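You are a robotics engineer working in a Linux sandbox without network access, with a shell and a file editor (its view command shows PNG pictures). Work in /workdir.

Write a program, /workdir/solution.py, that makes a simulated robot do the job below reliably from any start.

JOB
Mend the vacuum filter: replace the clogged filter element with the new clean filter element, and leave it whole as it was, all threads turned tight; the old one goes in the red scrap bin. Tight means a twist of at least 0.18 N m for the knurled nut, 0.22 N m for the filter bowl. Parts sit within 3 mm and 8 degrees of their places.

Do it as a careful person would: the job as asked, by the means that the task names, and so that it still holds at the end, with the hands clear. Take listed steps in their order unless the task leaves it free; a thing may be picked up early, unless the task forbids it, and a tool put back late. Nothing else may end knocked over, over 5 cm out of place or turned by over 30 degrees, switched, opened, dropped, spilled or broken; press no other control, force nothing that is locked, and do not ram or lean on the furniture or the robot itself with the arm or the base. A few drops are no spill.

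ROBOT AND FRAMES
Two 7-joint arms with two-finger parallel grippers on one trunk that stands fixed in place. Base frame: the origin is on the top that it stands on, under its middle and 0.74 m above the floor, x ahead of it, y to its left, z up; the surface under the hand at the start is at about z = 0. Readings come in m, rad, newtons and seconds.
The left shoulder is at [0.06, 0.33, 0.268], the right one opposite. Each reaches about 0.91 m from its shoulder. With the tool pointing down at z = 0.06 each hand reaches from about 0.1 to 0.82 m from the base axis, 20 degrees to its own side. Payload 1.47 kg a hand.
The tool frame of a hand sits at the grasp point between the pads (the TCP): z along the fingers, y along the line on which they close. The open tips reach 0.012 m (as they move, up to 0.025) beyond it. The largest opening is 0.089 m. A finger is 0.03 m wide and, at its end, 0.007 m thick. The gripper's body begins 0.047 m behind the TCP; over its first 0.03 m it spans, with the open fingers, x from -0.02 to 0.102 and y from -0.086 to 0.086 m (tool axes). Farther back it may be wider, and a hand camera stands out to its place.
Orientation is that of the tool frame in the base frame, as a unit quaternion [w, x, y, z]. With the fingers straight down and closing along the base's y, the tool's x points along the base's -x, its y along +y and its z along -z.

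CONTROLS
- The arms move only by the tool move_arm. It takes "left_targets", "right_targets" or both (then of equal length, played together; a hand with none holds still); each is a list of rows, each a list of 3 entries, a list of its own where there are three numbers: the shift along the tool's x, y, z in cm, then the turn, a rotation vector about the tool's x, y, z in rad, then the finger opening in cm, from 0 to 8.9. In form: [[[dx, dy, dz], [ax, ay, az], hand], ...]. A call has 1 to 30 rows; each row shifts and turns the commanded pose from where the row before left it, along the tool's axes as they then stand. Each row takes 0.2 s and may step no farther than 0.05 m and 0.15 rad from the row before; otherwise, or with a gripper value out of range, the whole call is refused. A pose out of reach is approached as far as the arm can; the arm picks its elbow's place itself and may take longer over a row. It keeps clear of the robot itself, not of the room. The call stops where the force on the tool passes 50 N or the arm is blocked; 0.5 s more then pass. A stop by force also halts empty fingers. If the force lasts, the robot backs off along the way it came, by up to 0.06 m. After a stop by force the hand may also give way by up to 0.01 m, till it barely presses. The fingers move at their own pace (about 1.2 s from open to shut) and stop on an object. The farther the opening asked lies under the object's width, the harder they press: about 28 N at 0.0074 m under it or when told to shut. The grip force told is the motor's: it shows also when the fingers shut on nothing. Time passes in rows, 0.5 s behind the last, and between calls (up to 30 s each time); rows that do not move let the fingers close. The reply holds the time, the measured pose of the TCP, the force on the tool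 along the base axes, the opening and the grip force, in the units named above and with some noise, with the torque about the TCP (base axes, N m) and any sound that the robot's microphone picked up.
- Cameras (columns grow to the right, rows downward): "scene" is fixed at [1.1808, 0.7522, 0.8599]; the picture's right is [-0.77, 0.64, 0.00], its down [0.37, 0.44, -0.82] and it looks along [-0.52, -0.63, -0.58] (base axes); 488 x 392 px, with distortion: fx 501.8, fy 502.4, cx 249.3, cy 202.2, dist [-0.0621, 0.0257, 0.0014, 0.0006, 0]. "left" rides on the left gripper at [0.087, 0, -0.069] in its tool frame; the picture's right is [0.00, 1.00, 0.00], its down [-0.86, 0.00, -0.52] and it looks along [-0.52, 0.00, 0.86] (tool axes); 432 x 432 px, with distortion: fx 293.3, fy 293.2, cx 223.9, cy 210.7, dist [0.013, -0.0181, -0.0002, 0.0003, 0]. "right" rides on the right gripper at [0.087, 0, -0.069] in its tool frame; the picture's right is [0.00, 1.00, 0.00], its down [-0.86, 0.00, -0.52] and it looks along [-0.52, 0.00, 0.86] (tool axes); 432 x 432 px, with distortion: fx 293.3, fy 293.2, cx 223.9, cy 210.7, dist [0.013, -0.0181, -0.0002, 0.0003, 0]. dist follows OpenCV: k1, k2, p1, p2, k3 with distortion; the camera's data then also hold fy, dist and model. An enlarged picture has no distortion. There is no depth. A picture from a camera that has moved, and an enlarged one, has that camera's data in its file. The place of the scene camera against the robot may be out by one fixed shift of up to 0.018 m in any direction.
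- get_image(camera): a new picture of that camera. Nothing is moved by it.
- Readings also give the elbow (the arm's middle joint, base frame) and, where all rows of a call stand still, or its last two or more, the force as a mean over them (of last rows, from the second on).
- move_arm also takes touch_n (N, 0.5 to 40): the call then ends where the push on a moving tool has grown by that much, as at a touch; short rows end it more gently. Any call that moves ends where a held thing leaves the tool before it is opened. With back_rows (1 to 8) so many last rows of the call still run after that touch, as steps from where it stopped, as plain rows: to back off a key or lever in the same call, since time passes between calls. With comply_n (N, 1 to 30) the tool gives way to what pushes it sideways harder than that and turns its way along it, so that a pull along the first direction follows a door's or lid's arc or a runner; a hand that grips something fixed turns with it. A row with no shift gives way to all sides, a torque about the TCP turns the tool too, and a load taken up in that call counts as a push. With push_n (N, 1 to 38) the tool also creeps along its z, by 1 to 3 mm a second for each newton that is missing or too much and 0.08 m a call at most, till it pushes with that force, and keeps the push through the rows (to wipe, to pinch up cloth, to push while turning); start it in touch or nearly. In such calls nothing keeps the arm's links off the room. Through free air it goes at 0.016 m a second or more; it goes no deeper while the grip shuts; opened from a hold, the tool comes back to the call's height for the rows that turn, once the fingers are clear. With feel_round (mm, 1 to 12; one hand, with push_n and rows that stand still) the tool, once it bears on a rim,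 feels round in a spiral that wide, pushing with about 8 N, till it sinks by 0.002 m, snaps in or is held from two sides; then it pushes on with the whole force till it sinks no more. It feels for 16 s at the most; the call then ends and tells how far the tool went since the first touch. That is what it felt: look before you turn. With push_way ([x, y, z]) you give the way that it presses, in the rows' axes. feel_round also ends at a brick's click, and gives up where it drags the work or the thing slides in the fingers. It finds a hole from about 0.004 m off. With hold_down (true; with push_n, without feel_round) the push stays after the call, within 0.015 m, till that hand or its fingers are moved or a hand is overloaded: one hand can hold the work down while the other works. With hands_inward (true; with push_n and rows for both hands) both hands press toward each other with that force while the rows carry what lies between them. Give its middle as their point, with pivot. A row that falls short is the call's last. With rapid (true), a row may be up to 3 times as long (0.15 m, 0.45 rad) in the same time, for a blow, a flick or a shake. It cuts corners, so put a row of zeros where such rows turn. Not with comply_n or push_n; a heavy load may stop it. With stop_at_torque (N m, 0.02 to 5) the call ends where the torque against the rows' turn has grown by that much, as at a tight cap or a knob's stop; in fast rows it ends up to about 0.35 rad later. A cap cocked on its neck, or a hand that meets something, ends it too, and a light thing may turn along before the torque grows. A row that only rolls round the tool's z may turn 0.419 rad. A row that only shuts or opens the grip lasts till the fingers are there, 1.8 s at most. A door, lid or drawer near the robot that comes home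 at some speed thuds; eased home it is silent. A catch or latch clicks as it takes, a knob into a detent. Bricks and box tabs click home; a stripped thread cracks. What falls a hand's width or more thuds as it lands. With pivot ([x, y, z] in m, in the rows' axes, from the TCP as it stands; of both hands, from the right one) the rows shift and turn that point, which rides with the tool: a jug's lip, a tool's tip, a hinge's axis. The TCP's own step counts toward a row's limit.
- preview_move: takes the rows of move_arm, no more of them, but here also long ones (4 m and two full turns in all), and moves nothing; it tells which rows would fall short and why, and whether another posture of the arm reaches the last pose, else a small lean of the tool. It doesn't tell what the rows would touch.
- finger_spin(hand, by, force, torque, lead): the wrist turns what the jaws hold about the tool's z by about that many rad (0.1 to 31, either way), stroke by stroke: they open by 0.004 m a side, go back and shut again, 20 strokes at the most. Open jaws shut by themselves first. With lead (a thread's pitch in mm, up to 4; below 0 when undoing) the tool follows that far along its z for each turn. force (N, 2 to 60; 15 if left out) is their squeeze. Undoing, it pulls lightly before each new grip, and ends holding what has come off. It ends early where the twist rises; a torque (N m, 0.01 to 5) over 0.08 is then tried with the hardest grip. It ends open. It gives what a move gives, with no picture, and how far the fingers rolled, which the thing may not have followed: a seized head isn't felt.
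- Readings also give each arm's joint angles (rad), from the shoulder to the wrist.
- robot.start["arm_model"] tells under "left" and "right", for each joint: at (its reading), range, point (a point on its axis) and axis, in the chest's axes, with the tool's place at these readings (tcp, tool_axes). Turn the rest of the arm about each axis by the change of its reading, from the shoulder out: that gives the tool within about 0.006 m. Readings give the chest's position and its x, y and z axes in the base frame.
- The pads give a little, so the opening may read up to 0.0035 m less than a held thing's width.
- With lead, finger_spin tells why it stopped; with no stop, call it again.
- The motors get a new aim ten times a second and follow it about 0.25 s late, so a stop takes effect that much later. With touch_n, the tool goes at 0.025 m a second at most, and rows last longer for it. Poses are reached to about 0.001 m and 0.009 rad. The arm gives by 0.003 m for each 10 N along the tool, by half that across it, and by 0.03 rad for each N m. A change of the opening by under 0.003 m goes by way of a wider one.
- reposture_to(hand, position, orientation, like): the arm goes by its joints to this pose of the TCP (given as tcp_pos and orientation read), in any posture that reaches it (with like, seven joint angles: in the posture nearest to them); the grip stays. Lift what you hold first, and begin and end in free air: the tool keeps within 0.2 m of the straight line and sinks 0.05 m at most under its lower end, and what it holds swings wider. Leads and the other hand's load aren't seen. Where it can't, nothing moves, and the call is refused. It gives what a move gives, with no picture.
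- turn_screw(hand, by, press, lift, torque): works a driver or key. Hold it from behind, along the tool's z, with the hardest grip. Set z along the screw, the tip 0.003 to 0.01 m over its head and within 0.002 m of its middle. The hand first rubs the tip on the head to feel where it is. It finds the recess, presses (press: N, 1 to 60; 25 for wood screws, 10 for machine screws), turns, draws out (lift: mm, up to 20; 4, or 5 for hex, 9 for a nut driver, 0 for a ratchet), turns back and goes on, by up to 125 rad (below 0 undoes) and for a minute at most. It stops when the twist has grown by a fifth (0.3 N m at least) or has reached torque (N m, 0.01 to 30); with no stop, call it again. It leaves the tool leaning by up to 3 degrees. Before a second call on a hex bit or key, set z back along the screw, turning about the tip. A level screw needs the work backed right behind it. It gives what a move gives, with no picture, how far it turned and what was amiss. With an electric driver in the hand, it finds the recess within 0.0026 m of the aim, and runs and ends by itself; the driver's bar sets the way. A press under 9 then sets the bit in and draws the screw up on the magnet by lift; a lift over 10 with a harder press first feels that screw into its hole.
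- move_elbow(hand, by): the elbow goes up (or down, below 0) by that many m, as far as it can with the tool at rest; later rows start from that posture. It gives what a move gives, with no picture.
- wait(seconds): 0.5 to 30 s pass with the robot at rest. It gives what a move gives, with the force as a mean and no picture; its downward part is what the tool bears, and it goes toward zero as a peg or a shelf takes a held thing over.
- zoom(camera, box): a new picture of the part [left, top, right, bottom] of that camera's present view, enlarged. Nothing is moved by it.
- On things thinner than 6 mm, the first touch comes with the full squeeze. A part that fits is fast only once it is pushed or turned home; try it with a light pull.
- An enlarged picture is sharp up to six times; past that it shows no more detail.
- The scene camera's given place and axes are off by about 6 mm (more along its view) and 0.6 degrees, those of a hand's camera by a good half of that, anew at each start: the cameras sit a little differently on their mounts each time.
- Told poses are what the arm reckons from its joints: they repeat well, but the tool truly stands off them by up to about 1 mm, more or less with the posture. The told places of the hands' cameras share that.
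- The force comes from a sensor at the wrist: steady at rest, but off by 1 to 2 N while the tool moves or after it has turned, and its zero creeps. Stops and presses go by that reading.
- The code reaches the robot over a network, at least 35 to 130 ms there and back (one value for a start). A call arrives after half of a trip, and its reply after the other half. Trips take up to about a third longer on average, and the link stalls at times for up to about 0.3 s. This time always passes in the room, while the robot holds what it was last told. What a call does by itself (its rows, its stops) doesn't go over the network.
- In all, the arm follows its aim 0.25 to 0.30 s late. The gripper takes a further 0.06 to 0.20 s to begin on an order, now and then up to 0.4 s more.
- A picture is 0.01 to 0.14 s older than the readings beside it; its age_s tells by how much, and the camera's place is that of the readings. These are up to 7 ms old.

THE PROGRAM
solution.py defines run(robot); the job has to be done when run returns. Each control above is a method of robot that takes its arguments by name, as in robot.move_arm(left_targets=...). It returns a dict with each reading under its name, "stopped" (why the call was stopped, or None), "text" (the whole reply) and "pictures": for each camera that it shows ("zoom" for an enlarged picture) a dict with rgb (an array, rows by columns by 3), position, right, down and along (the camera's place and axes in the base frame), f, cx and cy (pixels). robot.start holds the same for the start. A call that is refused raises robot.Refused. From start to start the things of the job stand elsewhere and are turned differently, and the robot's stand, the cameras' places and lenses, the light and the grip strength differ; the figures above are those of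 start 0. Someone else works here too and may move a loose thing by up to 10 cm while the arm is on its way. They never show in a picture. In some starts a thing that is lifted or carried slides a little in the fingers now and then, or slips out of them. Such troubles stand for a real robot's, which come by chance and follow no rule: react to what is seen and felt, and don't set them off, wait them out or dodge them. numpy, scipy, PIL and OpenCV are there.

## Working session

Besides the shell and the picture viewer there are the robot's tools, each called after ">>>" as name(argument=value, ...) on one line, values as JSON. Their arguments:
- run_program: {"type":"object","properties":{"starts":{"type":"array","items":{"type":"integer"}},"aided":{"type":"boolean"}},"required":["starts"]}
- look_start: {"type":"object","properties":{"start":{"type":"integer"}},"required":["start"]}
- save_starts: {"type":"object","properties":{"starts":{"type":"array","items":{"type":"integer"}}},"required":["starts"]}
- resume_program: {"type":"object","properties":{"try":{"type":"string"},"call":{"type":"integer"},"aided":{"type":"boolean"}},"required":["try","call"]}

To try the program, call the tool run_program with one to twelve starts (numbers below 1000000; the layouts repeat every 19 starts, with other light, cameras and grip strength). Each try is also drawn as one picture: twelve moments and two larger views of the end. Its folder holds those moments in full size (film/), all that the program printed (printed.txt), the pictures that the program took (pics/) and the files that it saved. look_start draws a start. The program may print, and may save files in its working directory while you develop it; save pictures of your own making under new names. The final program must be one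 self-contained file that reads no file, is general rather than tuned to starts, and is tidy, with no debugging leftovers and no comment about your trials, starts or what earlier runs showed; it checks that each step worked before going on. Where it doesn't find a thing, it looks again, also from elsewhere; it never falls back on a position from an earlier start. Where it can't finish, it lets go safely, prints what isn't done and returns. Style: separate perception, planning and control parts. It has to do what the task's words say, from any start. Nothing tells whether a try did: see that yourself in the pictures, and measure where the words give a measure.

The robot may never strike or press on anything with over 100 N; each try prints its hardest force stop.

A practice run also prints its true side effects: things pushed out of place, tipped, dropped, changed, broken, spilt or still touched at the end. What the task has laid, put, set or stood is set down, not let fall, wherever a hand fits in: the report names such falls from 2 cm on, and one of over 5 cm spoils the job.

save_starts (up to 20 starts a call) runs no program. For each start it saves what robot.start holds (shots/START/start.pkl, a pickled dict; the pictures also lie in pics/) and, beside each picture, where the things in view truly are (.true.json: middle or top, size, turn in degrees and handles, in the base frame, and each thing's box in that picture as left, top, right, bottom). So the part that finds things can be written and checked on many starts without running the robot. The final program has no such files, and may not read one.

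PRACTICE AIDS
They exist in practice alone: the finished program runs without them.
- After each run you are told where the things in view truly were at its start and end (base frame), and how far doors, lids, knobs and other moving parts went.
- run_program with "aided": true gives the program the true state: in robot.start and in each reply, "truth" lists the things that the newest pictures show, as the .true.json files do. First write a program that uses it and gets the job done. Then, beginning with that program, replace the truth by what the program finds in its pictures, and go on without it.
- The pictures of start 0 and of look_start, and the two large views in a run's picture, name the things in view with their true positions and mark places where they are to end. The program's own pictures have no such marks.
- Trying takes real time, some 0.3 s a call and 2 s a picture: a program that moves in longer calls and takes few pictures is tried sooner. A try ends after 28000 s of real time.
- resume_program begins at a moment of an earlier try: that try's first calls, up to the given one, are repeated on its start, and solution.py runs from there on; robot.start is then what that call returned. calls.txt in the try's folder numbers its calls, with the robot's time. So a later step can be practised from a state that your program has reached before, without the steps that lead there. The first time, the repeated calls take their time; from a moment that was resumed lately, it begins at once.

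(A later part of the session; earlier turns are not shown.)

```bash
cd /workdir; ls dev runs; cat dev/build.sh dev/mk.sh dev/lg.sh dev/wrap.py dev/abuse.py dev/cfg.py dev/sol.py dev/ed.py; cat dev/res.py dev/cont.py
```

```text
dev:
abuse.py
build.sh
cfg.py
cont.py
data.py
ed.py
lg.sh
lib0.py
lib1.py
m.png
m0.png
m1.png
m2.png
m3.png
m4.png
mk.sh
mont.py
p1.py
pics.py
res.py
show.py
slides.py
sol.py
src_v1
state.py
states
t1.py
t10.py
t11.py
t12.py
t13.py
t14.py
t2.py
t3.py
t4.py
t5.py
t6.py
t7.py
t8.py
t9.py
wrap.py

runs:
002_start7
003_start3
004_start3
005_start3
006_start10
006_start3
007_start3
008_start3
009_start3
010_start3
011_start12
011_start14
011_start15
011_start17
011_start23
011_start31
011_start33
011_start34
011_start36
011_start4
011_start42
011_start50
012_start19
012_start20
012_start21
012_start22
012_start24
012_start25
012_start26
012_start27
012_start28
012_start29
012_start30
012_start32
013_start12
013_start14
013_start15
013_start16
013_start17
013_start35
013_start37
013_start4
013_start9
014_start3
015_start12
016_start12
017_start12
018_start102
018_start113
018_start114
018_start117
019_start102
020_start102
021_start121
021_start133
021_start136
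022_start140
023_start140
024_start140
025_start140
026_start100
026_start114
#!/bin/bash
cd /workdir; cat src/*.py > solution.py; for f in "$@"; do cat dev/$f.py >> solution.py; done; python3 -m py_compile solution.py && wc -l solution.py
#!/bin/bash
# mk.sh RUN CALL 'python config'
cd /workdir; r=$(basename $(ls -d runs/*$1 | tail -1))
[ -f dev/states/${r}_$2.pkl ] || python3 dev/state.py $r $2 | tail -1
printf "\n_STATE='${r}_$2'\n$3\n" > dev/cfg.py; dev/build.sh wrap abuse res cont cfg
#!/bin/bash
d=$(ls -d /workdir/runs/*$1 | tail -1)
grep -v ' zoom \|get_image\|>> take \|= examine\|^  File\|^    [~^a-z]\|^ *[~^]' $d/log.txt | sed "s/move_arm/mv/; s/  */ /g; s/\.0000//g; s/ filter element//" | if [ -z "$Q" ]; then sed 's/ q \[[^]]*\] el [-0-9.]*//'; else cat; fi | uniq | cut -c1-${W:-170}


# ---- development logging
import time as _time, traceback as _tb, pickle as _pk
np.set_printoptions(precision=4,suppress=True,linewidth=220)
_log=open('log.txt','w'); _rec=open('rec.pkl','wb')
def _p(*a): print(*a,file=_log,flush=True)
def _fmt(x):
    if isinstance(x,Lie): return f'Lie{np.round(x.foot*1e3,1)}{np.round(x.axis,2)}'
    if isinstance(x,Pose): return f'Pose{np.round(x.pos*1e3,1)},{x.yaw:.2f},{x.tilt:.2f}'
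    if isinstance(x,Part): return x.name
    if isinstance(x,(list,tuple)): return '['+','.join(_fmt(i) for i in x[:4])+']'
    if isinstance(x,(float,np.floating)): return f'{x:.4f}'
    if isinstance(x,np.ndarray): return str(x) if x.size<7 else 'arr'
    return str(x) if isinstance(x,(str,int,bool,np.bool_,type(None))) else '.'
def _trace(owner,name,enter=False):
    f=owner[name] if isinstance(owner,dict) else getattr(owner,name)
    def g(*a,**k):
        if enter and name!='reachable': _p('>>',name,_fmt(a[1:]))
        t=_time.process_time()
        try: r=f(*a,**k)
        except Exception as e:
            if not hasattr(e,'_s'): _p('!!',name,repr(e)); print('!!',name,repr(e)); e._s=1
            raise
        if not enter or r is not None: _p('  =',name,_fmt(a[1][:1] if name=='reachable' else a[1:2]),_fmt(r),f'{_time.process_time()-t:.1f}s')
        if name=='take': _p('  = grip',_fmt(a[0].grip))
        if name=='calibrate': _p('  = stud',a[0].bench.stud,a[0].arm.eye_shift)
        return r
    if isinstance(owner,dict): owner[name]=g
    else: setattr(owner,name,g)
for _n in list(globals()):
    if _n.startswith('fit_') or _n in('find_filter','find_bin'): _trace(globals(),_n)
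for _n in('suspects',): _trace(Bench,_n)
_trace(Arm,'take',True)
for _n,_f in list(vars(Job).items()):
    if callable(_f) and _n not in('__init__','steps','way_to','over','grip_pose','middle_yaw','see_fitted','see_held','see_loose','withdraw','look_round','look_over','turn_round','look_about','approach','travel','let_go','attempt','use','regrip'): _trace(Job,_n,True)
class _Proxy:
    def __init__(s,r): s._r=r; s.Refused=r.Refused; s.start={k:v for k,v in r.start.items() if k!='truth'}; s._n=0; s._T={}
    def __getattr__(s,name):
        def f(**k):
            s._n+=1
            try: r=getattr(s._r,name)(**k)
            except s.Refused as e: _pk.dump((s._n,name,k,str(e)),_rec); _p('   ',s._n,name,'REFUSED',e); raise
            _pk.dump((s._n,name,k,r),_rec); _rec.flush()
            side=k.get('hand') or ('left' if 'left_targets' in k else 'right')
            o={a:b for a,b in k.items() if 'targets' not in a}
            if name=='preview_move':
                if 'every row is in reach' not in r: _p('   ',s._n,'preview',r['text'][:200].replace('\n',' '))
            elif side+'_tcp_pos' in r:
                g=lambda n:r[side+'_'+n]
                ex={a[:14]:(b[:150] if isinstance(b,str) else b) for a,b in r.items() if not a.startswith(('left','right','chest','stopped in')) and a not in('text','pictures','truth','time_s') and b is not None}
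                if 'stopped' in ex: ex['stopped']=ex['stopped'].replace('stopped in row ','').split('; the commanded')[0].replace('the force on the tool changed by as much as was asked','touch').replace('the torque grew by the amount asked','torque')
                _p('   ',s._n,r['time_s'],side[0],name[:11],len(k.get(side+'_targets',[])),o or '',np.round(np.array(g('tcp_pos'))*1e3,1),'F',g('wrist_force'),'Tz',g('torque')[2],'gap',g('finger_gap'),g('finger_force'),'q',np.round(g('joint angles'),1),'el',round(float((np.array(g('elbow'))-SHOULDERS[side])@heading(bearing(side,np.array(g('tcp_pos')))+np.pi/2)),2),ex or '')
            else: _p('   ',s._n,name,o)
            for t in r.get('truth',[]):
                if 'centre' in t:
                    v=(t['centre'],t['tilt'])
                    if s._T.get(t['name'])!=v: _p('        T',t['name'],t['centre'],'tilt',t['tilt'],'yaw',t['yaw'],t['foot_top_z'])
                    s._T[t['name']]=v
            return {a:b for a,b in r.items() if a!='truth'}
        return f
_run=run
def run(robot):
    _pk.dump((0,'start',{},robot.start),_rec)
    try: _run(_Proxy(robot))
    except Exception:
        _p(_tb.format_exc()); print(_tb.format_exc()[-300:])


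# ---- development: injected drops, truth-assisted search
_rng=np.random.default_rng(); _drops={}; _PDROP=0.6; _MAXDROP=1; _HELP=True; _step=[0]
_move=Arm.move; _rows=Arm.rows; _arm_now=[None]
def _mv(s,*goals,**k):
    key=(_step[0],s.part)
    far=goals and max(np.linalg.norm(g.pos-s.pose.pos) for g in goals)
    _arm_now[0]=None
    if s.part and far and far>0.04 and 'touch_n' not in k and _drops.get(key,0)<_MAXDROP and _rng.random()<_PDROP*(1 if len(goals)>1 else 0.25):
        _drops[key]=_drops.get(key,0)+1; _arm_now[0]=s
    return _move(s,*goals,**k)
def _rw(s,poses,gap):
    rows=_rows(s,poses,gap)
    if _arm_now[0] is s:
        _arm_now[0]=None; k=int(_rng.integers(0,max(len(rows)-2,1)))
        rows+= [[[0,0,0],[0,0,0],rows[-1][2]] for _ in range(min(30-len(rows),max(0,k+8-len(rows))))]
        for r in rows[k:k+5]: r[2]=round(200*s.part.radius+0.5,2)
        _p('!! INJECT',s.part.name,k,len(rows))
    return rows
Arm.move=_mv; Arm.rows=_rw
_att=Job.attempt
def _attempt(s,step): _step[0]+=1; return _att(s,step)
Job.attempt=_attempt
_TN={BOWL:'filter bowl',NUT:'knurled nut',CAP:'baffle cap',NEW:'clean filter element',OLD:'clogged filter element'}
_sus=Bench.suspects; _exa=Job.examine; _px=[None]; _ds=open('ds.pkl','wb')
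def _suspects(s,views,part,tried=()):
    r=_sus(s,views,part,tried); T=_px[0] and _px[0]._T.get(_TN[part])
    if T:
        e=[int(1e3*apart(p,np.array(T[0]))) for p in r]; _p('## suspects',part.name,T,e); print('## suspects',part.name,T,e)
        _pk.dump(('wide',part.name,T,[{k:v for k,v in vars(w).items() if k!='colours'} for w in views],s.lost[part],s.stud),_ds); _ds.flush()
        if T[0][2]<-0.1: raise RuntimeError('on the floor')
        if _HELP: return [r[int(np.argmin(e))] if e and min(e)<20 else np.array(T[0])]
    return r
_fa=fit_anyhow
def fit_anyhow(views,part,middle,floor):
    m,lie=_fa(views,part,middle,floor); T=_px[0]._T.get(_TN[part])
    if T:
        _pk.dump(('zoom',part.name,T,[{k:v for k,v in vars(w).items() if k!='colours'} for w in views],middle,floor),_ds); _ds.flush()
        msg=f'## fit {part.name} {m:.2f} err {np.round((lie.middle(part)-T[0])*1e3)} tilt {np.degrees(np.arccos(np.clip(lie.axis[2],-1,1))):.0f} true {T[1]}'
        _p(msg); print(msg)
    return m,lie
_ini=Job.__init__
def _init(s,robot): _px[0]=robot; _ini(s,robot)
Job.__init__=_init; Bench.suspects=_suspects; TRIES=4

_HELP=False; _PDROP=0.7
import sys,types,glob,pickle,time,numpy as np,cv2
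sys.path.insert(0,'/workdir/dev')
from mont import mont,save
from state import records
S=types.ModuleType('sol_'); sys.modules['sol_']=S
exec(compile(''.join(open(f).read() for f in sorted(glob.glob('/workdir/src/*.py'))),'/workdir/solution.py','exec'),S.__dict__)
globals().update({k:v for k,v in S.__dict__.items() if not k.startswith('__')})
np.set_printoptions(precision=3,suppress=True,linewidth=200)
NAMES={'filter bowl':BOWL,'knurled nut':NUT,'baffle cap':CAP,'clean filter element':NEW,'clogged filter element':OLD}
def tool(r,side): return np.array(r[side+'_tcp_pos']),Rotation.from_quat(np.roll(r[side+'_orientation'],-1)).as_matrix()
def draw(view,part,lies,size=400,text=''):
    k=size/view.rgb.shape[0]; im=cv2.resize(view.rgb,None,fx=k,fy=k,interpolation=cv2.INTER_AREA if k<1 else cv2.INTER_CUBIC)
    for lie,col in zip(lies,((0,255,0),(255,0,255),(255,255,0))):
        for u,v in (view.project(part_edges(part,lie,view.eye)[0])[0]+.5)*k-.5: cv2.circle(im,(int(round(u)),int(round(v))),0,col,-1)
    cv2.putText(im,text,(2,12),0,.45,(0,255,0)); return im
def calls(run): return {n:(name,k,r) for n,name,k,r in records(glob.glob(f'/workdir/runs/*{run}')[-1].split('/')[-1])}
def zoomview(C,n,shift=0.0): return View(C[n][2]['pictures']['zoom'],shift)
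def asview(d): v=object.__new__(View); v.__dict__.update(d); return v
def dataset(kind):
    out=[]
    for f in sorted(glob.glob('/workdir/runs/*/ds.pkl')):
        with open(f,'rb') as h:
            try:
                while True:
                    x=pickle.load(h)
                    if x[0]==kind: out.append((f.split('/')[-2],{p.name:p for p in NAMES.values()}[x[1]],x[2],[asview(d) for d in x[3]],*x[4:]))
            except EOFError: pass
    return out
import glob
def sub(old,new,count=1):
    hits=[(f,open(f).read()) for f in sorted(glob.glob('/workdir/src/*.py'))]
    hits=[(f,s) for f,s in hits if old in s]
    assert len(hits)==1 and hits[0][1].count(old)==count,(old[:60],[(f,s.count(old)) for f,s in hits])
    open(hits[0][0],'w').write(hits[0][1].replace(old,new))
def between(a,b,new):
    hits=[(f,open(f).read()) for f in sorted(glob.glob('/workdir/src/*.py'))]
    hits=[(f,s) for f,s in hits if a in s]
    assert len(hits)==1 and hits[0][1].count(a)==1,a
    f,s=hits[0]; i=s.index(a); j=s.index(b,i+1) if b else len(s)
    open(f,'w').write(s[:i]+new+s[j:])

def _revive(x,robot,memo):
    r=lambda y:_revive(y,robot,memo)
    if isinstance(x,list): return [r(i) for i in x]
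    if not isinstance(x,tuple): return x
    if x[0]=='@part': return {p.name:p for p in(BOWL,NUT,CAP,NEW,OLD)}[x[1]]
    if x[0]=='@robot': return robot
    if x[0]=='@dict': return {r(k):r(v) for k,v in x[1]}
    if x[0]=='@tuple': return tuple(r(i) for i in x[1])
    if x[2] not in memo:
        memo[x[2]]=o=object.__new__(globals()[x[1]]); o.__dict__.update({k:r(v) for k,v in x[3].items()})
    return memo[x[2]]
def _resume(robot,name):
    n=int(name.split('_')[-1]); _pk.dump((n,'start',{},robot.start),_rec)
    px=_Proxy(robot); px._n=n
    old=_revive(_pk.load(open(f'/workdir/dev/states/{name}.pkl','rb')),px,{})
    px.start=_pk.load(open('/workdir/runs/018_start102/rec.pkl','rb'))[3]
    job=Job(px)
    for s in job.arms: old.arms[s].__dict__={**vars(job.arms[s]),**vars(old.arms[s])}
    job.__dict__.update(vars(old)); return job
def run(robot):
    try: _probe(robot)
    except Exception:
        _p(_tb.format_exc()); print(_tb.format_exc()[-600:])
def _probe(robot):
    job=_resume(robot,_STATE); steps=job.steps()
    if '_px' in globals(): _px[0]=job.arm.robot
    if '_before' in globals(): _before(job)
    for k in _STEPS:
        try: job.attempt(steps[k][1])
        except job.troubles as t: print('STOPPED',steps[k][0],t); return
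```

```bash
cd /workdir; dev/build.sh wrap
```

```text
1638 solution.py
```

>>> run_program(starts=[190,191,192,195,196,199,201,208])

```text
start 190: the program ran to its end; ended at 405 s after 265 calls; force stops 0; side effects: none; picture: runs/027_start190/film.png
truly, at the start (base frame, m): clean filter element middle [0.459, -0.031, 0.028], turned 105.0 degrees; baffle cap middle [0.58, -0.04, 0.1], turned 180.0 degrees; knurled nut middle [0.58, -0.04, 0.114], turned 180.0 degrees; filter bowl middle [0.58, -0.04, 0.088], turned 180.0 degrees; clogged filter element middle [0.58, -0.04, 0.07], turned -180.0 degrees; red scrap bin top [0.705, 0.075, 0.003], turned 162.0 degrees; leaflet middle [0.621, -0.278, 0.133], turned -173.0 degrees
truly, at the end (base frame, m): clean filter element middle [0.58, -0.04, 0.07], turned 112.0 degrees; baffle cap middle [0.58, -0.041, 0.1], turned -179.0 degrees; knurled nut middle [0.448, 0.011, 0.008], turned 65.0 degrees; filter bowl middle [0.527, 0.14, 0.046], turned -38.0 degrees; clogged filter element middle [0.7, 0.067, 0.031], turned -165.0 degrees; red scrap bin top [0.705, 0.075, 0.003], turned 162.0 degrees; red scrap bin middle [0.709, 0.088, 0.038], turned 162.0 degrees; leaflet middle [0.621, -0.278, 0.133], turned -173.0 degrees
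!! put_aside Lost('the knurled nut slipped out of the fingers')
!! examine Trouble('the left arm did not get where it was sent')
!! locate Trouble('the left arm did not get where it was sent')
!! locate Trouble('the left arm did not get where it was sent')
!! locate Trouble('the left arm did not get where it was sent')
!! locate Trouble('the left arm did not get where it was sent')
!! locate Trouble('the left arm did not get where it was sent')
!! locate Trouble('the left arm did not get where it was sent')
!! locate Trouble('the left arm did not get where it was sent')
!! stand_clear Trouble('the left arm did not get where it was sent')
Stopped because the left arm did not get where it was sent. Not done: fit the knurled nut; fit the filter bowl; take the hand away.

start 191: the program ran to its end; ended at 482 s after 307 calls; force stops 0; side effects: none; picture: runs/027_start191/film.png
truly, at the start (base frame, m): clean filter element middle [0.527, 0.042, 0.028], turned -81.0 degrees; baffle cap middle [0.58, -0.04, 0.1], turned 180.0 degrees; knurled nut middle [0.58, -0.04, 0.114], turned 180.0 degrees; filter bowl middle [0.58, -0.04, 0.088], turned 180.0 degrees; clogged filter element middle [0.58, -0.04, 0.07], turned -180.0 degrees; leaflet middle [0.691, -0.272, 0.133], turned -162.0 degrees
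truly, at the end (base frame, m): clean filter element middle [0.58, -0.039, 0.07], turned -90.0 degrees; baffle cap middle [0.58, -0.039, 0.1], turned -178.0 degrees; knurled nut middle [0.58, -0.04, 0.114], turned 10.0 degrees; filter bowl middle [0.58, -0.04, 0.088], turned -41.0 degrees; clogged filter element middle [0.724, -0.018, 0.031], turned 28.0 degrees; red scrap bin top [0.726, -0.014, 0.003], turned -163.0 degrees; red scrap bin middle [0.722, -0.002, 0.038], turned -163.0 degrees; leaflet middle [0.691, -0.272, 0.133], turned -162.0 degrees
The element is changed, nut and bowl are tight, and the old element is in the bin.

start 192: the program ran to its end; ended at 490 s after 315 calls; force stops 0; side effects: none; picture: runs/027_start192/film.png
truly, at the start (base frame, m): clean filter element middle [0.191, -0.025, 0.028], turned 159.0 degrees; baffle cap middle [0.29, 0.18, 0.1], turned -90.0 degrees; knurled nut middle [0.29, 0.18, 0.114], turned -90.0 degrees; filter bowl middle [0.29, 0.18, 0.088], turned -90.0 degrees; clogged filter element middle [0.29, 0.18, 0.07], turned -90.0 degrees; red scrap bin top [0.301, 0.442, 0.003], turned -91.0 degrees; red scrap bin middle [0.288, 0.443, 0.038], turned -91.0 degrees; leaflet middle [0.561, 0.056, 0.133], turned -95.0 degrees
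truly, at the end (base frame, m): clean filter element middle [0.29, 0.18, 0.07], turned -162.0 degrees; baffle cap middle [0.29, 0.18, 0.1], turned -80.0 degrees; knurled nut middle [0.29, 0.18, 0.114], turned -177.0 degrees; filter bowl middle [0.29, 0.18, 0.088], turned 47.0 degrees; clogged filter element middle [0.307, 0.436, 0.031], turned -112.0 degrees; red scrap bin top [0.301, 0.442, 0.003], turned -91.0 degrees; leaflet middle [0.561, 0.056, 0.133], turned -95.0 degrees; red scrap bin middle [0.288, 0.443, 0.038], turned -91.0 degrees
The element is changed, nut and bowl are tight, and the old element is in the bin.

start 195: the program ran to its end; ended at 755 s after 406 calls; force stops 0; side effects: none; picture: runs/027_start195/film.png
truly, at the start (base frame, m): clean filter element middle [0.519, -0.107, 0.028], turned 29.0 degrees; baffle cap middle [0.39, -0.07, 0.1], turned -90.0 degrees; knurled nut middle [0.39, -0.07, 0.114], turned -90.0 degrees; filter bowl middle [0.39, -0.07, 0.088], turned -90.0 degrees; clogged filter element middle [0.39, -0.07, 0.07], turned -90.0 degrees; red scrap bin top [0.239, 0.077, 0.003], turned -62.0 degrees; red scrap bin middle [0.227, 0.071, 0.038], turned -62.0 degrees; leaflet middle [0.679, 0.005, 0.133], turned -83.0 degrees
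truly, at the end (base frame, m): clean filter element middle [0.39, -0.069, 0.07], turned 42.0 degrees; baffle cap middle [0.39, -0.07, 0.1], turned -106.0 degrees; knurled nut middle [0.39, -0.07, 0.114], turned 42.0 degrees; filter bowl middle [0.39, -0.07, 0.088], turned -89.0 degrees; clogged filter element middle [0.244, 0.076, 0.031], turned -136.0 degrees; red scrap bin top [0.239, 0.077, 0.003], turned -62.0 degrees; red scrap bin middle [0.227, 0.071, 0.038], turned -62.0 degrees; leaflet middle [0.679, 0.005, 0.133], turned -83.0 degrees
!! put_on Lost('the filter bowl slipped out of the fingers')
The element is changed, nut and bowl are tight, and the old element is in the bin.

start 196: the program ran to its end; ended at 496 s after 334 calls; force stops 0; side effects: none; picture: runs/027_start196/film.png
truly, at the start (base frame, m): clean filter element middle [0.441, 0.005, 0.028], turned 81.0 degrees; baffle cap middle [0.58, -0.04, 0.1], turned 180.0 degrees; knurled nut middle [0.58, -0.04, 0.114], turned 180.0 degrees; filter bowl middle [0.58, -0.04, 0.088], turned 180.0 degrees; clogged filter element middle [0.58, -0.04, 0.07], turned -180.0 degrees; red scrap bin top [0.809, -0.001, 0.003], turned -149.0 degrees
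truly, at the end (base frame, m): clean filter element middle [0.58, -0.04, 0.07], turned 71.0 degrees; baffle cap middle [0.58, -0.04, 0.1], turned -104.0 degrees; knurled nut middle [0.361, 0.008, 0.013], turned 121.0 degrees; filter bowl middle [0.37, -0.119, 0.046], turned -17.0 degrees; clogged filter element middle [0.821, -0.004, 0.031], turned 38.0 degrees; red scrap bin top [0.809, -0.001, 0.003], turned -149.0 degrees
!! put_aside Trouble('the right arm did not get where it was sent')
!! set_down Lost('the baffle cap slipped out of the fingers')
!! set_down Lost('the baffle cap slipped out of the fingers')
!! pick_up Lost('the knurled nut slipped out of the fingers')
!! examine Trouble('the right arm did not get where it was sent')
!! locate Trouble('the right arm did not get where it was sent')
!! locate Trouble('the right arm did not get where it was sent')
!! locate Trouble('the right arm did not get where it was sent')
!! locate Trouble('the right arm did not get where it was sent')
!! locate Trouble('the right arm did not get where it was sent')
!! locate Trouble('the right arm did not get where it was sent')
!! stand_clear Trouble('the right arm did not get where it was sent')
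Stopped because the right arm did not get where it was sent. Not done: fit the knurled nut; fit the filter bowl; take the hand away.

start 199: the program ran to its end; ended at 575 s after 365 calls; force stops 0; side effects: none; picture: runs/027_start199/film.png
truly, at the start (base frame, m): clean filter element middle [0.12, -0.118, 0.028], turned 5.0 degrees; baffle cap middle [0.226, -0.042, 0.1], turned -135.0 degrees; knurled nut middle [0.226, -0.042, 0.114], turned -135.0 degrees; filter bowl middle [0.226, -0.042, 0.088], turned -135.0 degrees; clogged filter element middle [0.226, -0.042, 0.07], turned -135.0 degrees; red scrap bin top [0.353, 0.044, 0.003], turned -174.0 degrees; red scrap bin middle [0.351, 0.057, 0.038], turned -174.0 degrees; leaflet middle [0.393, -0.265, 0.133], turned -143.0 degrees
truly, at the end (base frame, m): clean filter element middle [0.226, -0.042, 0.07], turned -15.0 degrees; baffle cap middle [0.226, -0.042, 0.1], turned -132.0 degrees; knurled nut middle [0.226, -0.042, 0.114], turned 60.0 degrees; filter bowl middle [0.226, -0.042, 0.088], turned 11.0 degrees; clogged filter element middle [0.35, 0.038, 0.031], turned -67.0 degrees; red scrap bin top [0.353, 0.044, 0.003], turned -174.0 degrees; red scrap bin middle [0.351, 0.057, 0.038], turned -174.0 degrees; leaflet middle [0.393, -0.265, 0.133], turned -143.0 degrees
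The element is changed, nut and bowl are tight, and the old element is in the bin.

start 201: the program ran to its end; ended at 531 s after 329 calls; force stops 0; side effects: none; picture: runs/027_start201/film.png
truly, at the start (base frame, m): clean filter element middle [0.1, -0.097, 0.028], turned -174.0 degrees; baffle cap middle [0.297, 0.028, 0.1], turned -135.0 degrees; knurled nut middle [0.297, 0.028, 0.114], turned -135.0 degrees; filter bowl middle [0.297, 0.028, 0.088], turned -135.0 degrees; clogged filter element middle [0.297, 0.028, 0.07], turned -135.0 degrees; red scrap bin top [0.432, 0.267, 0.003], turned -164.0 degrees; leaflet middle [0.445, -0.168, 0.133], turned -115.0 degrees; red scrap bin middle [0.428, 0.28, 0.038], turned -164.0 degrees
truly, at the end (base frame, m): clean filter element middle [0.297, 0.029, 0.07], turned 111.0 degrees; baffle cap middle [0.297, 0.028, 0.1], turned -147.0 degrees; knurled nut middle [0.297, 0.028, 0.114], turned 87.0 degrees; filter bowl middle [0.297, 0.028, 0.088], turned 10.0 degrees; clogged filter element middle [0.432, 0.259, 0.031], turned -124.0 degrees; red scrap bin top [0.432, 0.267, 0.003], turned -164.0 degrees; leaflet middle [0.445, -0.168, 0.133], turned -115.0 degrees; red scrap bin middle [0.428, 0.28, 0.038], turned -164.0 degrees
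!! pick_up Lost('the baffle cap is not where it was')
The element is changed, nut and bowl are tight, and the old element is in the bin.

start 208: the program ran to its end; ended at 586 s after 360 calls; force stops 0; side effects: none; picture: runs/027_start208/film.png
truly, at the start (base frame, m): clean filter element middle [0.47, -0.062, 0.028], turned -159.0 degrees; baffle cap middle [0.58, -0.04, 0.1], turned 180.0 degrees; knurled nut middle [0.58, -0.04, 0.114], turned 180.0 degrees; filter bowl middle [0.58, -0.04, 0.088], turned 180.0 degrees; clogged filter element middle [0.58, -0.04, 0.07], turned -180.0 degrees; red scrap bin top [0.861, 0.05, 0.003], turned 163.0 degrees; leaflet middle [0.629, -0.257, 0.133], turned -169.0 degrees
truly, at the end (base frame, m): clean filter element middle [0.58, -0.04, 0.07], turned 157.0 degrees; baffle cap middle [0.58, -0.04, 0.1], turned 159.0 degrees; knurled nut middle [0.58, -0.04, 0.114], turned 10.0 degrees; filter bowl middle [0.58, -0.04, 0.088], turned -40.0 degrees; clogged filter element middle [0.859, 0.042, 0.031], turned -69.0 degrees; red scrap bin top [0.861, 0.05, 0.003], turned 163.0 degrees; leaflet middle [0.629, -0.257, 0.133], turned -169.0 degrees; red scrap bin middle [0.865, 0.063, 0.038], turned 163.0 degrees
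!! pick_up Lost('the clogged element is not where it was')
The element is changed, nut and bowl are tight, and the old element is in the bin.
```

```bash
cd /workdir; Q=1 W=230 dev/lg.sh 027_start190 | grep -n "" | awk '/slipped/{f=NR} {a[NR]=$0} END{for(i=f-14;i<f+45;i++) print a[i]}'
```

```text
133: 116 186.3 l mv 14 [579.9 -40.4 137.9] F [-1.7, 2.9, -4.8] Tz -0.03 gap 0.0252 24.9 q [ 1.1 0.8 -0.7 1.4 0.5 1.2 2.6] el -0.07 
134: 117 187.6 l mv 3 {'touch_n': 4} [579.9 -40.4 137.9] F [-2.1, 2.5, -3.7] Tz -0.02 gap 0.0252 24.0 q [ 1.1 0.8 -0.7 1.4 0.5 1.2 2.6] el -0.07 {'stopped': '3 (left hand): touch'}
135: 118 188.3 l mv 1 [579.9 -40.4 137.9] F [-4.5, 4.3, -2.8] Tz 0.02 gap 0.0252 24.2 q [ 1.1 0.8 -0.7 1.4 0.5 1.2 2.6] el -0.07 
136: 119 190.0 l mv 1 [579.9 -40.5 138.1] F [0.0, 0.0, 0.0] Tz 0.01 gap 0.0363 0.0 q [ 1.1 0.8 -0.6 1.4 0.5 1.2 2.6] el -0.07 
137: 120 193.3 l mv 13 [580.6 -41. 138.3] F [-0.7, 1.0, -1.0] Tz -0.02 gap 0.0363 0.1 q [ 0.4 0.7 0.3 1.4 -0.2 1.1 -2.5] el 0.03 
138: = fit_on_stud [knurled nut] [0.9496,Lie[580. -40.7 110.7][ 0. -0. 1.]] 0.1s
139: 122 194.9 l mv 1 [580.4 -40.5 137.8] F [-0.6, 2.0, -0.7] Tz -0.01 gap 0.0259 26.3 q [ 0.4 0.7 0.3 1.4 -0.2 1.1 -2.5] el 0.03 
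140: 123 198.3 l mv 14 [579.5 -41.2 140.8] F [-0.4, -0.1, -0.1] Tz 0.0 gap 0.0259 26.0 q [ 1.1 0.8 -0.6 1.3 0.5 1.2 2.6] el -0.07 
141: 124 199.6 l mv 3 {'touch_n': 4} [580.1 -41.2 146.4] F [-0.1, -0.1, -0.4] Tz 0.0 gap 0.0259 26.2 q [ 1. 0.8 -0.6 1.3 0.5 1.2 2.6] el -0.07 
142: = grip Lie[-0. 0. 27.2][ 0. -0. -1.]
143: 125 200.4 l mv 1 [579.9 -41.2 154.3] F [0.0, 0.1, -0.9] Tz 0.0 gap 0.0259 26.7 q [ 1. 0.7 -0.6 1.3 0.4 1.2 2.6] el -0.07 
144:>> put_aside [left]
145: = reachable [[0.1626,Pose[419.9 59.3 27.2],1.76,0.00]] [0.1626,Pose[419.9 59.3 27.2],1.76,0.00] 0.0s
146: 127 203.6 l mv 10 [419.5 58.3 153.3] F [-1.1, -0.8, -1.4] Tz 0.01 gap 0.0152 0.0 q [ 1.3 0. -0.7 2.2 0. 0.9 2.4] el -0.01 {'stopped': '10 (left hand): the held thing left the tool', 'heard': 'thud'}
147:!! put_aside Lost('the knurled nut slipped out of the fingers')
148:>> locate [knurled nut]
149: 128 205.4 l mv 5 [420.2 60.2 310.8] F [0.2, -0.4, 0.7] Tz 0.01 gap 0.0888 0.1 q [ 1.3 -0.1 -0.6 1.9 -0.1 1.3 2.2] el 0.02 
150: 130 207.5 l mv 6 [420.7 60.2 310.7] F [0.1, -0.7, 1.1] Tz 0.01 gap 0.0888 0.1 q [ 1.6 -0.2 -0.9 1.9 -0.1 1.3 0.1] el 0.03 
151: 132 209.4 l mv 6 [420.5 60.3 311. ] F [-0.1, 0.2, -0.8] Tz 0.0 gap 0.0888 0.1 q [ 1.8 -0.2 -1.1 1.9 -0.2 1.3 -1.9] el 0.06 
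152: 133 210.7 l move_elbow 0 {'hand': 'left', 'by': 0.2} [420.4 60.2 310.6] F [0.2, 0.3, -0.7] Tz 0.0 gap 0.0888 0.2 q [ 1.3 -0.1 -0.6 1.9 -0.1 1.3 -2. ] el 0.02 
153: = suspects [[.,.,.]] [[0.5195 0.0223 0.01 ]] 0.4s
154:>> examine [knurled nut,[0.5195 0.0223 0.01 ]]
155: 135 212.6 l mv 3 [520.5 19.6 310.9] F [-0.2, 0.0, -0.3] Tz -0.01 gap 0.0888 0.1 q [ 1.1 0.3 -0.7 1.5 0.2 1.4 -2.2] el -0.04 
156: 137 214.5 l mv 6 [520.3 19.7 310.7] F [0.4, -0.9, 1.2] Tz 0.01 gap 0.0888 0.1 q [ 1.4 0.4 -1. 1.5 0.4 1.5 -0.2] el -0.07 
157: 138 215.6 l move_elbow 0 {'hand': 'left', 'by': 0.2} [519.7 19.1 310.9] F [0.4, -0.8, 1.3] Tz 0.01 gap 0.0888 0.0 q [ 1.3 0.4 -0.8 1.5 0.3 1.4 -0.2] el -0.05 
158: 140 217.8 l mv 7 [520.5 20.5 310.1] F [0.2, -0.1, 1.1] Tz 0.0 gap 0.0888 0.0 q [ 1.5 0.5 -1.2 1.4 0.5 1.5 1.8] el -0.09 
159: 141 219.1 l move_elbow 0 {'hand': 'left', 'by': 0.2} [520.4 20.1 309.9] F [0.2, -0.5, 0.9] Tz 0.01 gap 0.0888 0.1 q [ 1.2 0.4 -0.8 1.5 0.3 1.4 1.9] el -0.05 
160: = fit_anyhow [knurled nut] [0.6644,Lie[527. 27.8 10.6][-0.72 -0.69 -0.04]] 3.4s
161:>> remove [knurled nut]
162:>> pick_up [knurled nut,left,0]
163: = reachable [[0.0001,Pose[516.1 27.6 28.1],2.33,-0.30]] [0.0001,Pose[516.1 27.6 28.1],2.33,-0.30] 0.0s
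164:>> drag [knurled nut,[-0.0276 0.0289 0. ]]
165: = reachable [[0.0001,Pose[516.1 27.6 28.1],2.33,-0.30]] [0.0001,Pose[516.1 27.6 28.1],2.33,-0.30] 0.0s
166: 145 225.2 l mv 9 [516.3 28.2 127.1] F [-0.1, 0.0, -0.1] Tz 0.0 gap 0.0296 0.2 q [ 1.4 0.3 -0.8 2.2 0.6 0.5 2.5] el -0.06 
167: 146 226.3 l move_elbow 0 {'hand': 'left', 'by': 0.2} [516. 28. 127.3] F [-0.1, 0.3, -0.1] Tz -0.01 gap 0.0296 0.0 q [ 1.2 0.3 -0.6 2.2 0.5 0.5 2.6] el -0.04 
168: = fit_near [knurled nut] [0.6964,Lie[528.3 24.5 10.6][-0.71 -0.7 -0.04]] 0.2s
169: 148 231.7 l mv 21 {'touch_n': 2} [515.8 28.5 30.5] F [-0.1, 0.6, 0.6] Tz -0.01 gap 0.0292 0.0 q [ 1. 0.5 -0.4 2.2 0.8 0.3 2.3] el -0.06 {'stopped': '21 (left hand): touch'}
170: 149 233.4 l mv 1 [515.8 28.3 30.5] F [0.0, 0.1, 0.2] Tz 0.0 gap 0.0159 11.3 q [ 1. 0.5 -0.4 2.2 0.8 0.3 2.3] el -0.06 
171: 150 235.9 l mv 9 {'touch_n': 6} [487.9 57.1 31. ] F [-0.1, -0.6, -0.2] Tz -0.01 gap 0.0159 11.1 q [ 1. 0.4 -0.4 2.3 0.8 0.2 2.2] el -0.05 
172: 151 237.1 l mv 1 [487.9 57.1 30.9] F [0.1, -0.2, 0.0] Tz -0.02 gap 0.03 0.1 q [ 1. 0.4 -0.4 2.3 0.8 0.2 2.2] el -0.05 
173: 152 238.5 l mv 4 [487.6 57.2 126.8] F [0.0, 0.0, -0.2] Tz 0.0 gap 0.03 0.1 q [ 1.2 0.1 -0.6 2.3 0.4 0.4 2.6] el -0.02 
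174:>> look_again [knurled nut,[0.495 0.0478 0.0103]]
175:>> locate [knurled nut,[[0.495 0.0478 0.0103]]]
176:>> examine [knurled nut,[0.495 0.0478 0.0103]]
177: 153 241.3 l mv 8 [494.6 50. 169.8] F [-0.1, -0.7, 0.6] Tz 0.01 gap 0.0888 0.0 q [ 1.1 0.2 -0.6 1.9 0.2 1. 2. ] el -0.03 
178: 155 243.3 l mv 6 [494.9 50.7 170.3] F [0.8, -0.8, 1.3] Tz 0.01 gap 0.0888 0.0 q [ 0.9 0.2 -0.4 1.9 0.1 1. -0.1] el -0.02 
179: 157 245.2 l mv 6 [494.7 50.6 170.3] F [-0.5, -0.1, -0.5] Tz 0.0 gap 0.0888 0.0 q [ 0.7 0.2 -0.1 2. 0. 1. -2.1] el -0.01 
180: = fit_anyhow [knurled nut] [0.6952,Lie[504.4 57. 12.6][-0.73 -0.69 -0. ]] 4.7s
181: = reachable [[-0.0236,Pose[494.9 48. 31.6],-2.38,0.00]] [-0.0236,Pose[494.9 48. 31.6],-2.38,0.00] 0.0s
182: 161 251.8 l mv 2 [495. 48.4 124.8] F [0.1, -0.1, -0.2] Tz -0.01 gap 0.044 0.0 q [ 0.7 0.3 -0.2 2. 0.1 0.9 -1.8] el -0.01 
183: = fit_near [knurled nut] [0.7317,Lie[504.9 56.5 12.6][-0.73 -0.69 0. ]] 0.2s
184: 163 252.9 l mv 1 [495.8 47.7 125.2] F [0.1, -0.2, -0.1] Tz -0.01 gap 0.044 0.1 q [ 0.7 0.3 -0.2 2. 0.1 0.9 -1.8] el -0.01 
185: 164 257.3 l mv 19 {'touch_n': 4} [495.3 47.5 31.1] F [0.2, -0.4, 0.1] Tz 0.01 gap 0.044 0.1 q [ 0.7 0.5 -0.1 2. 0.1 0.6 -1.9] el -0.02 
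186: = fit_near [knurled nut] [0.8283,Lie[504.8 57.4 12.6][-0.72 -0.69 0. ]] 0.2s
187: 166 258.4 l mv 1 {'touch_n': 4} [494.5 48.3 32.5] F [-0.1, 0.1, 0.0] Tz -0.01 gap 0.044 0.1 q [ 0.7 0.5 -0.1 2. 0.1 0.6 -1.9] el -0.02 
188: 167 259.8 l mv 1 [494.5 48.4 32.4] F [0.0, 0.1, 0.0] Tz -0.01 gap 0.0252 26.4 q [ 0.7 0.5 -0.1 2. 0.1 0.6 -1.9] el -0.02 
189: = grip Lie[-13.6 -0. 19.8][ 1. 0. -0.]
190: 168 261.4 l mv 5 [494.7 48.8 133. ] F [-0.1, -0.2, -0.7] Tz -0.01 gap 0.0252 26.0 q [ 0.7 0.3 -0.1 2. 0. 0.9 -1.8] el -0.01 
191:>> put_aside [left]
```

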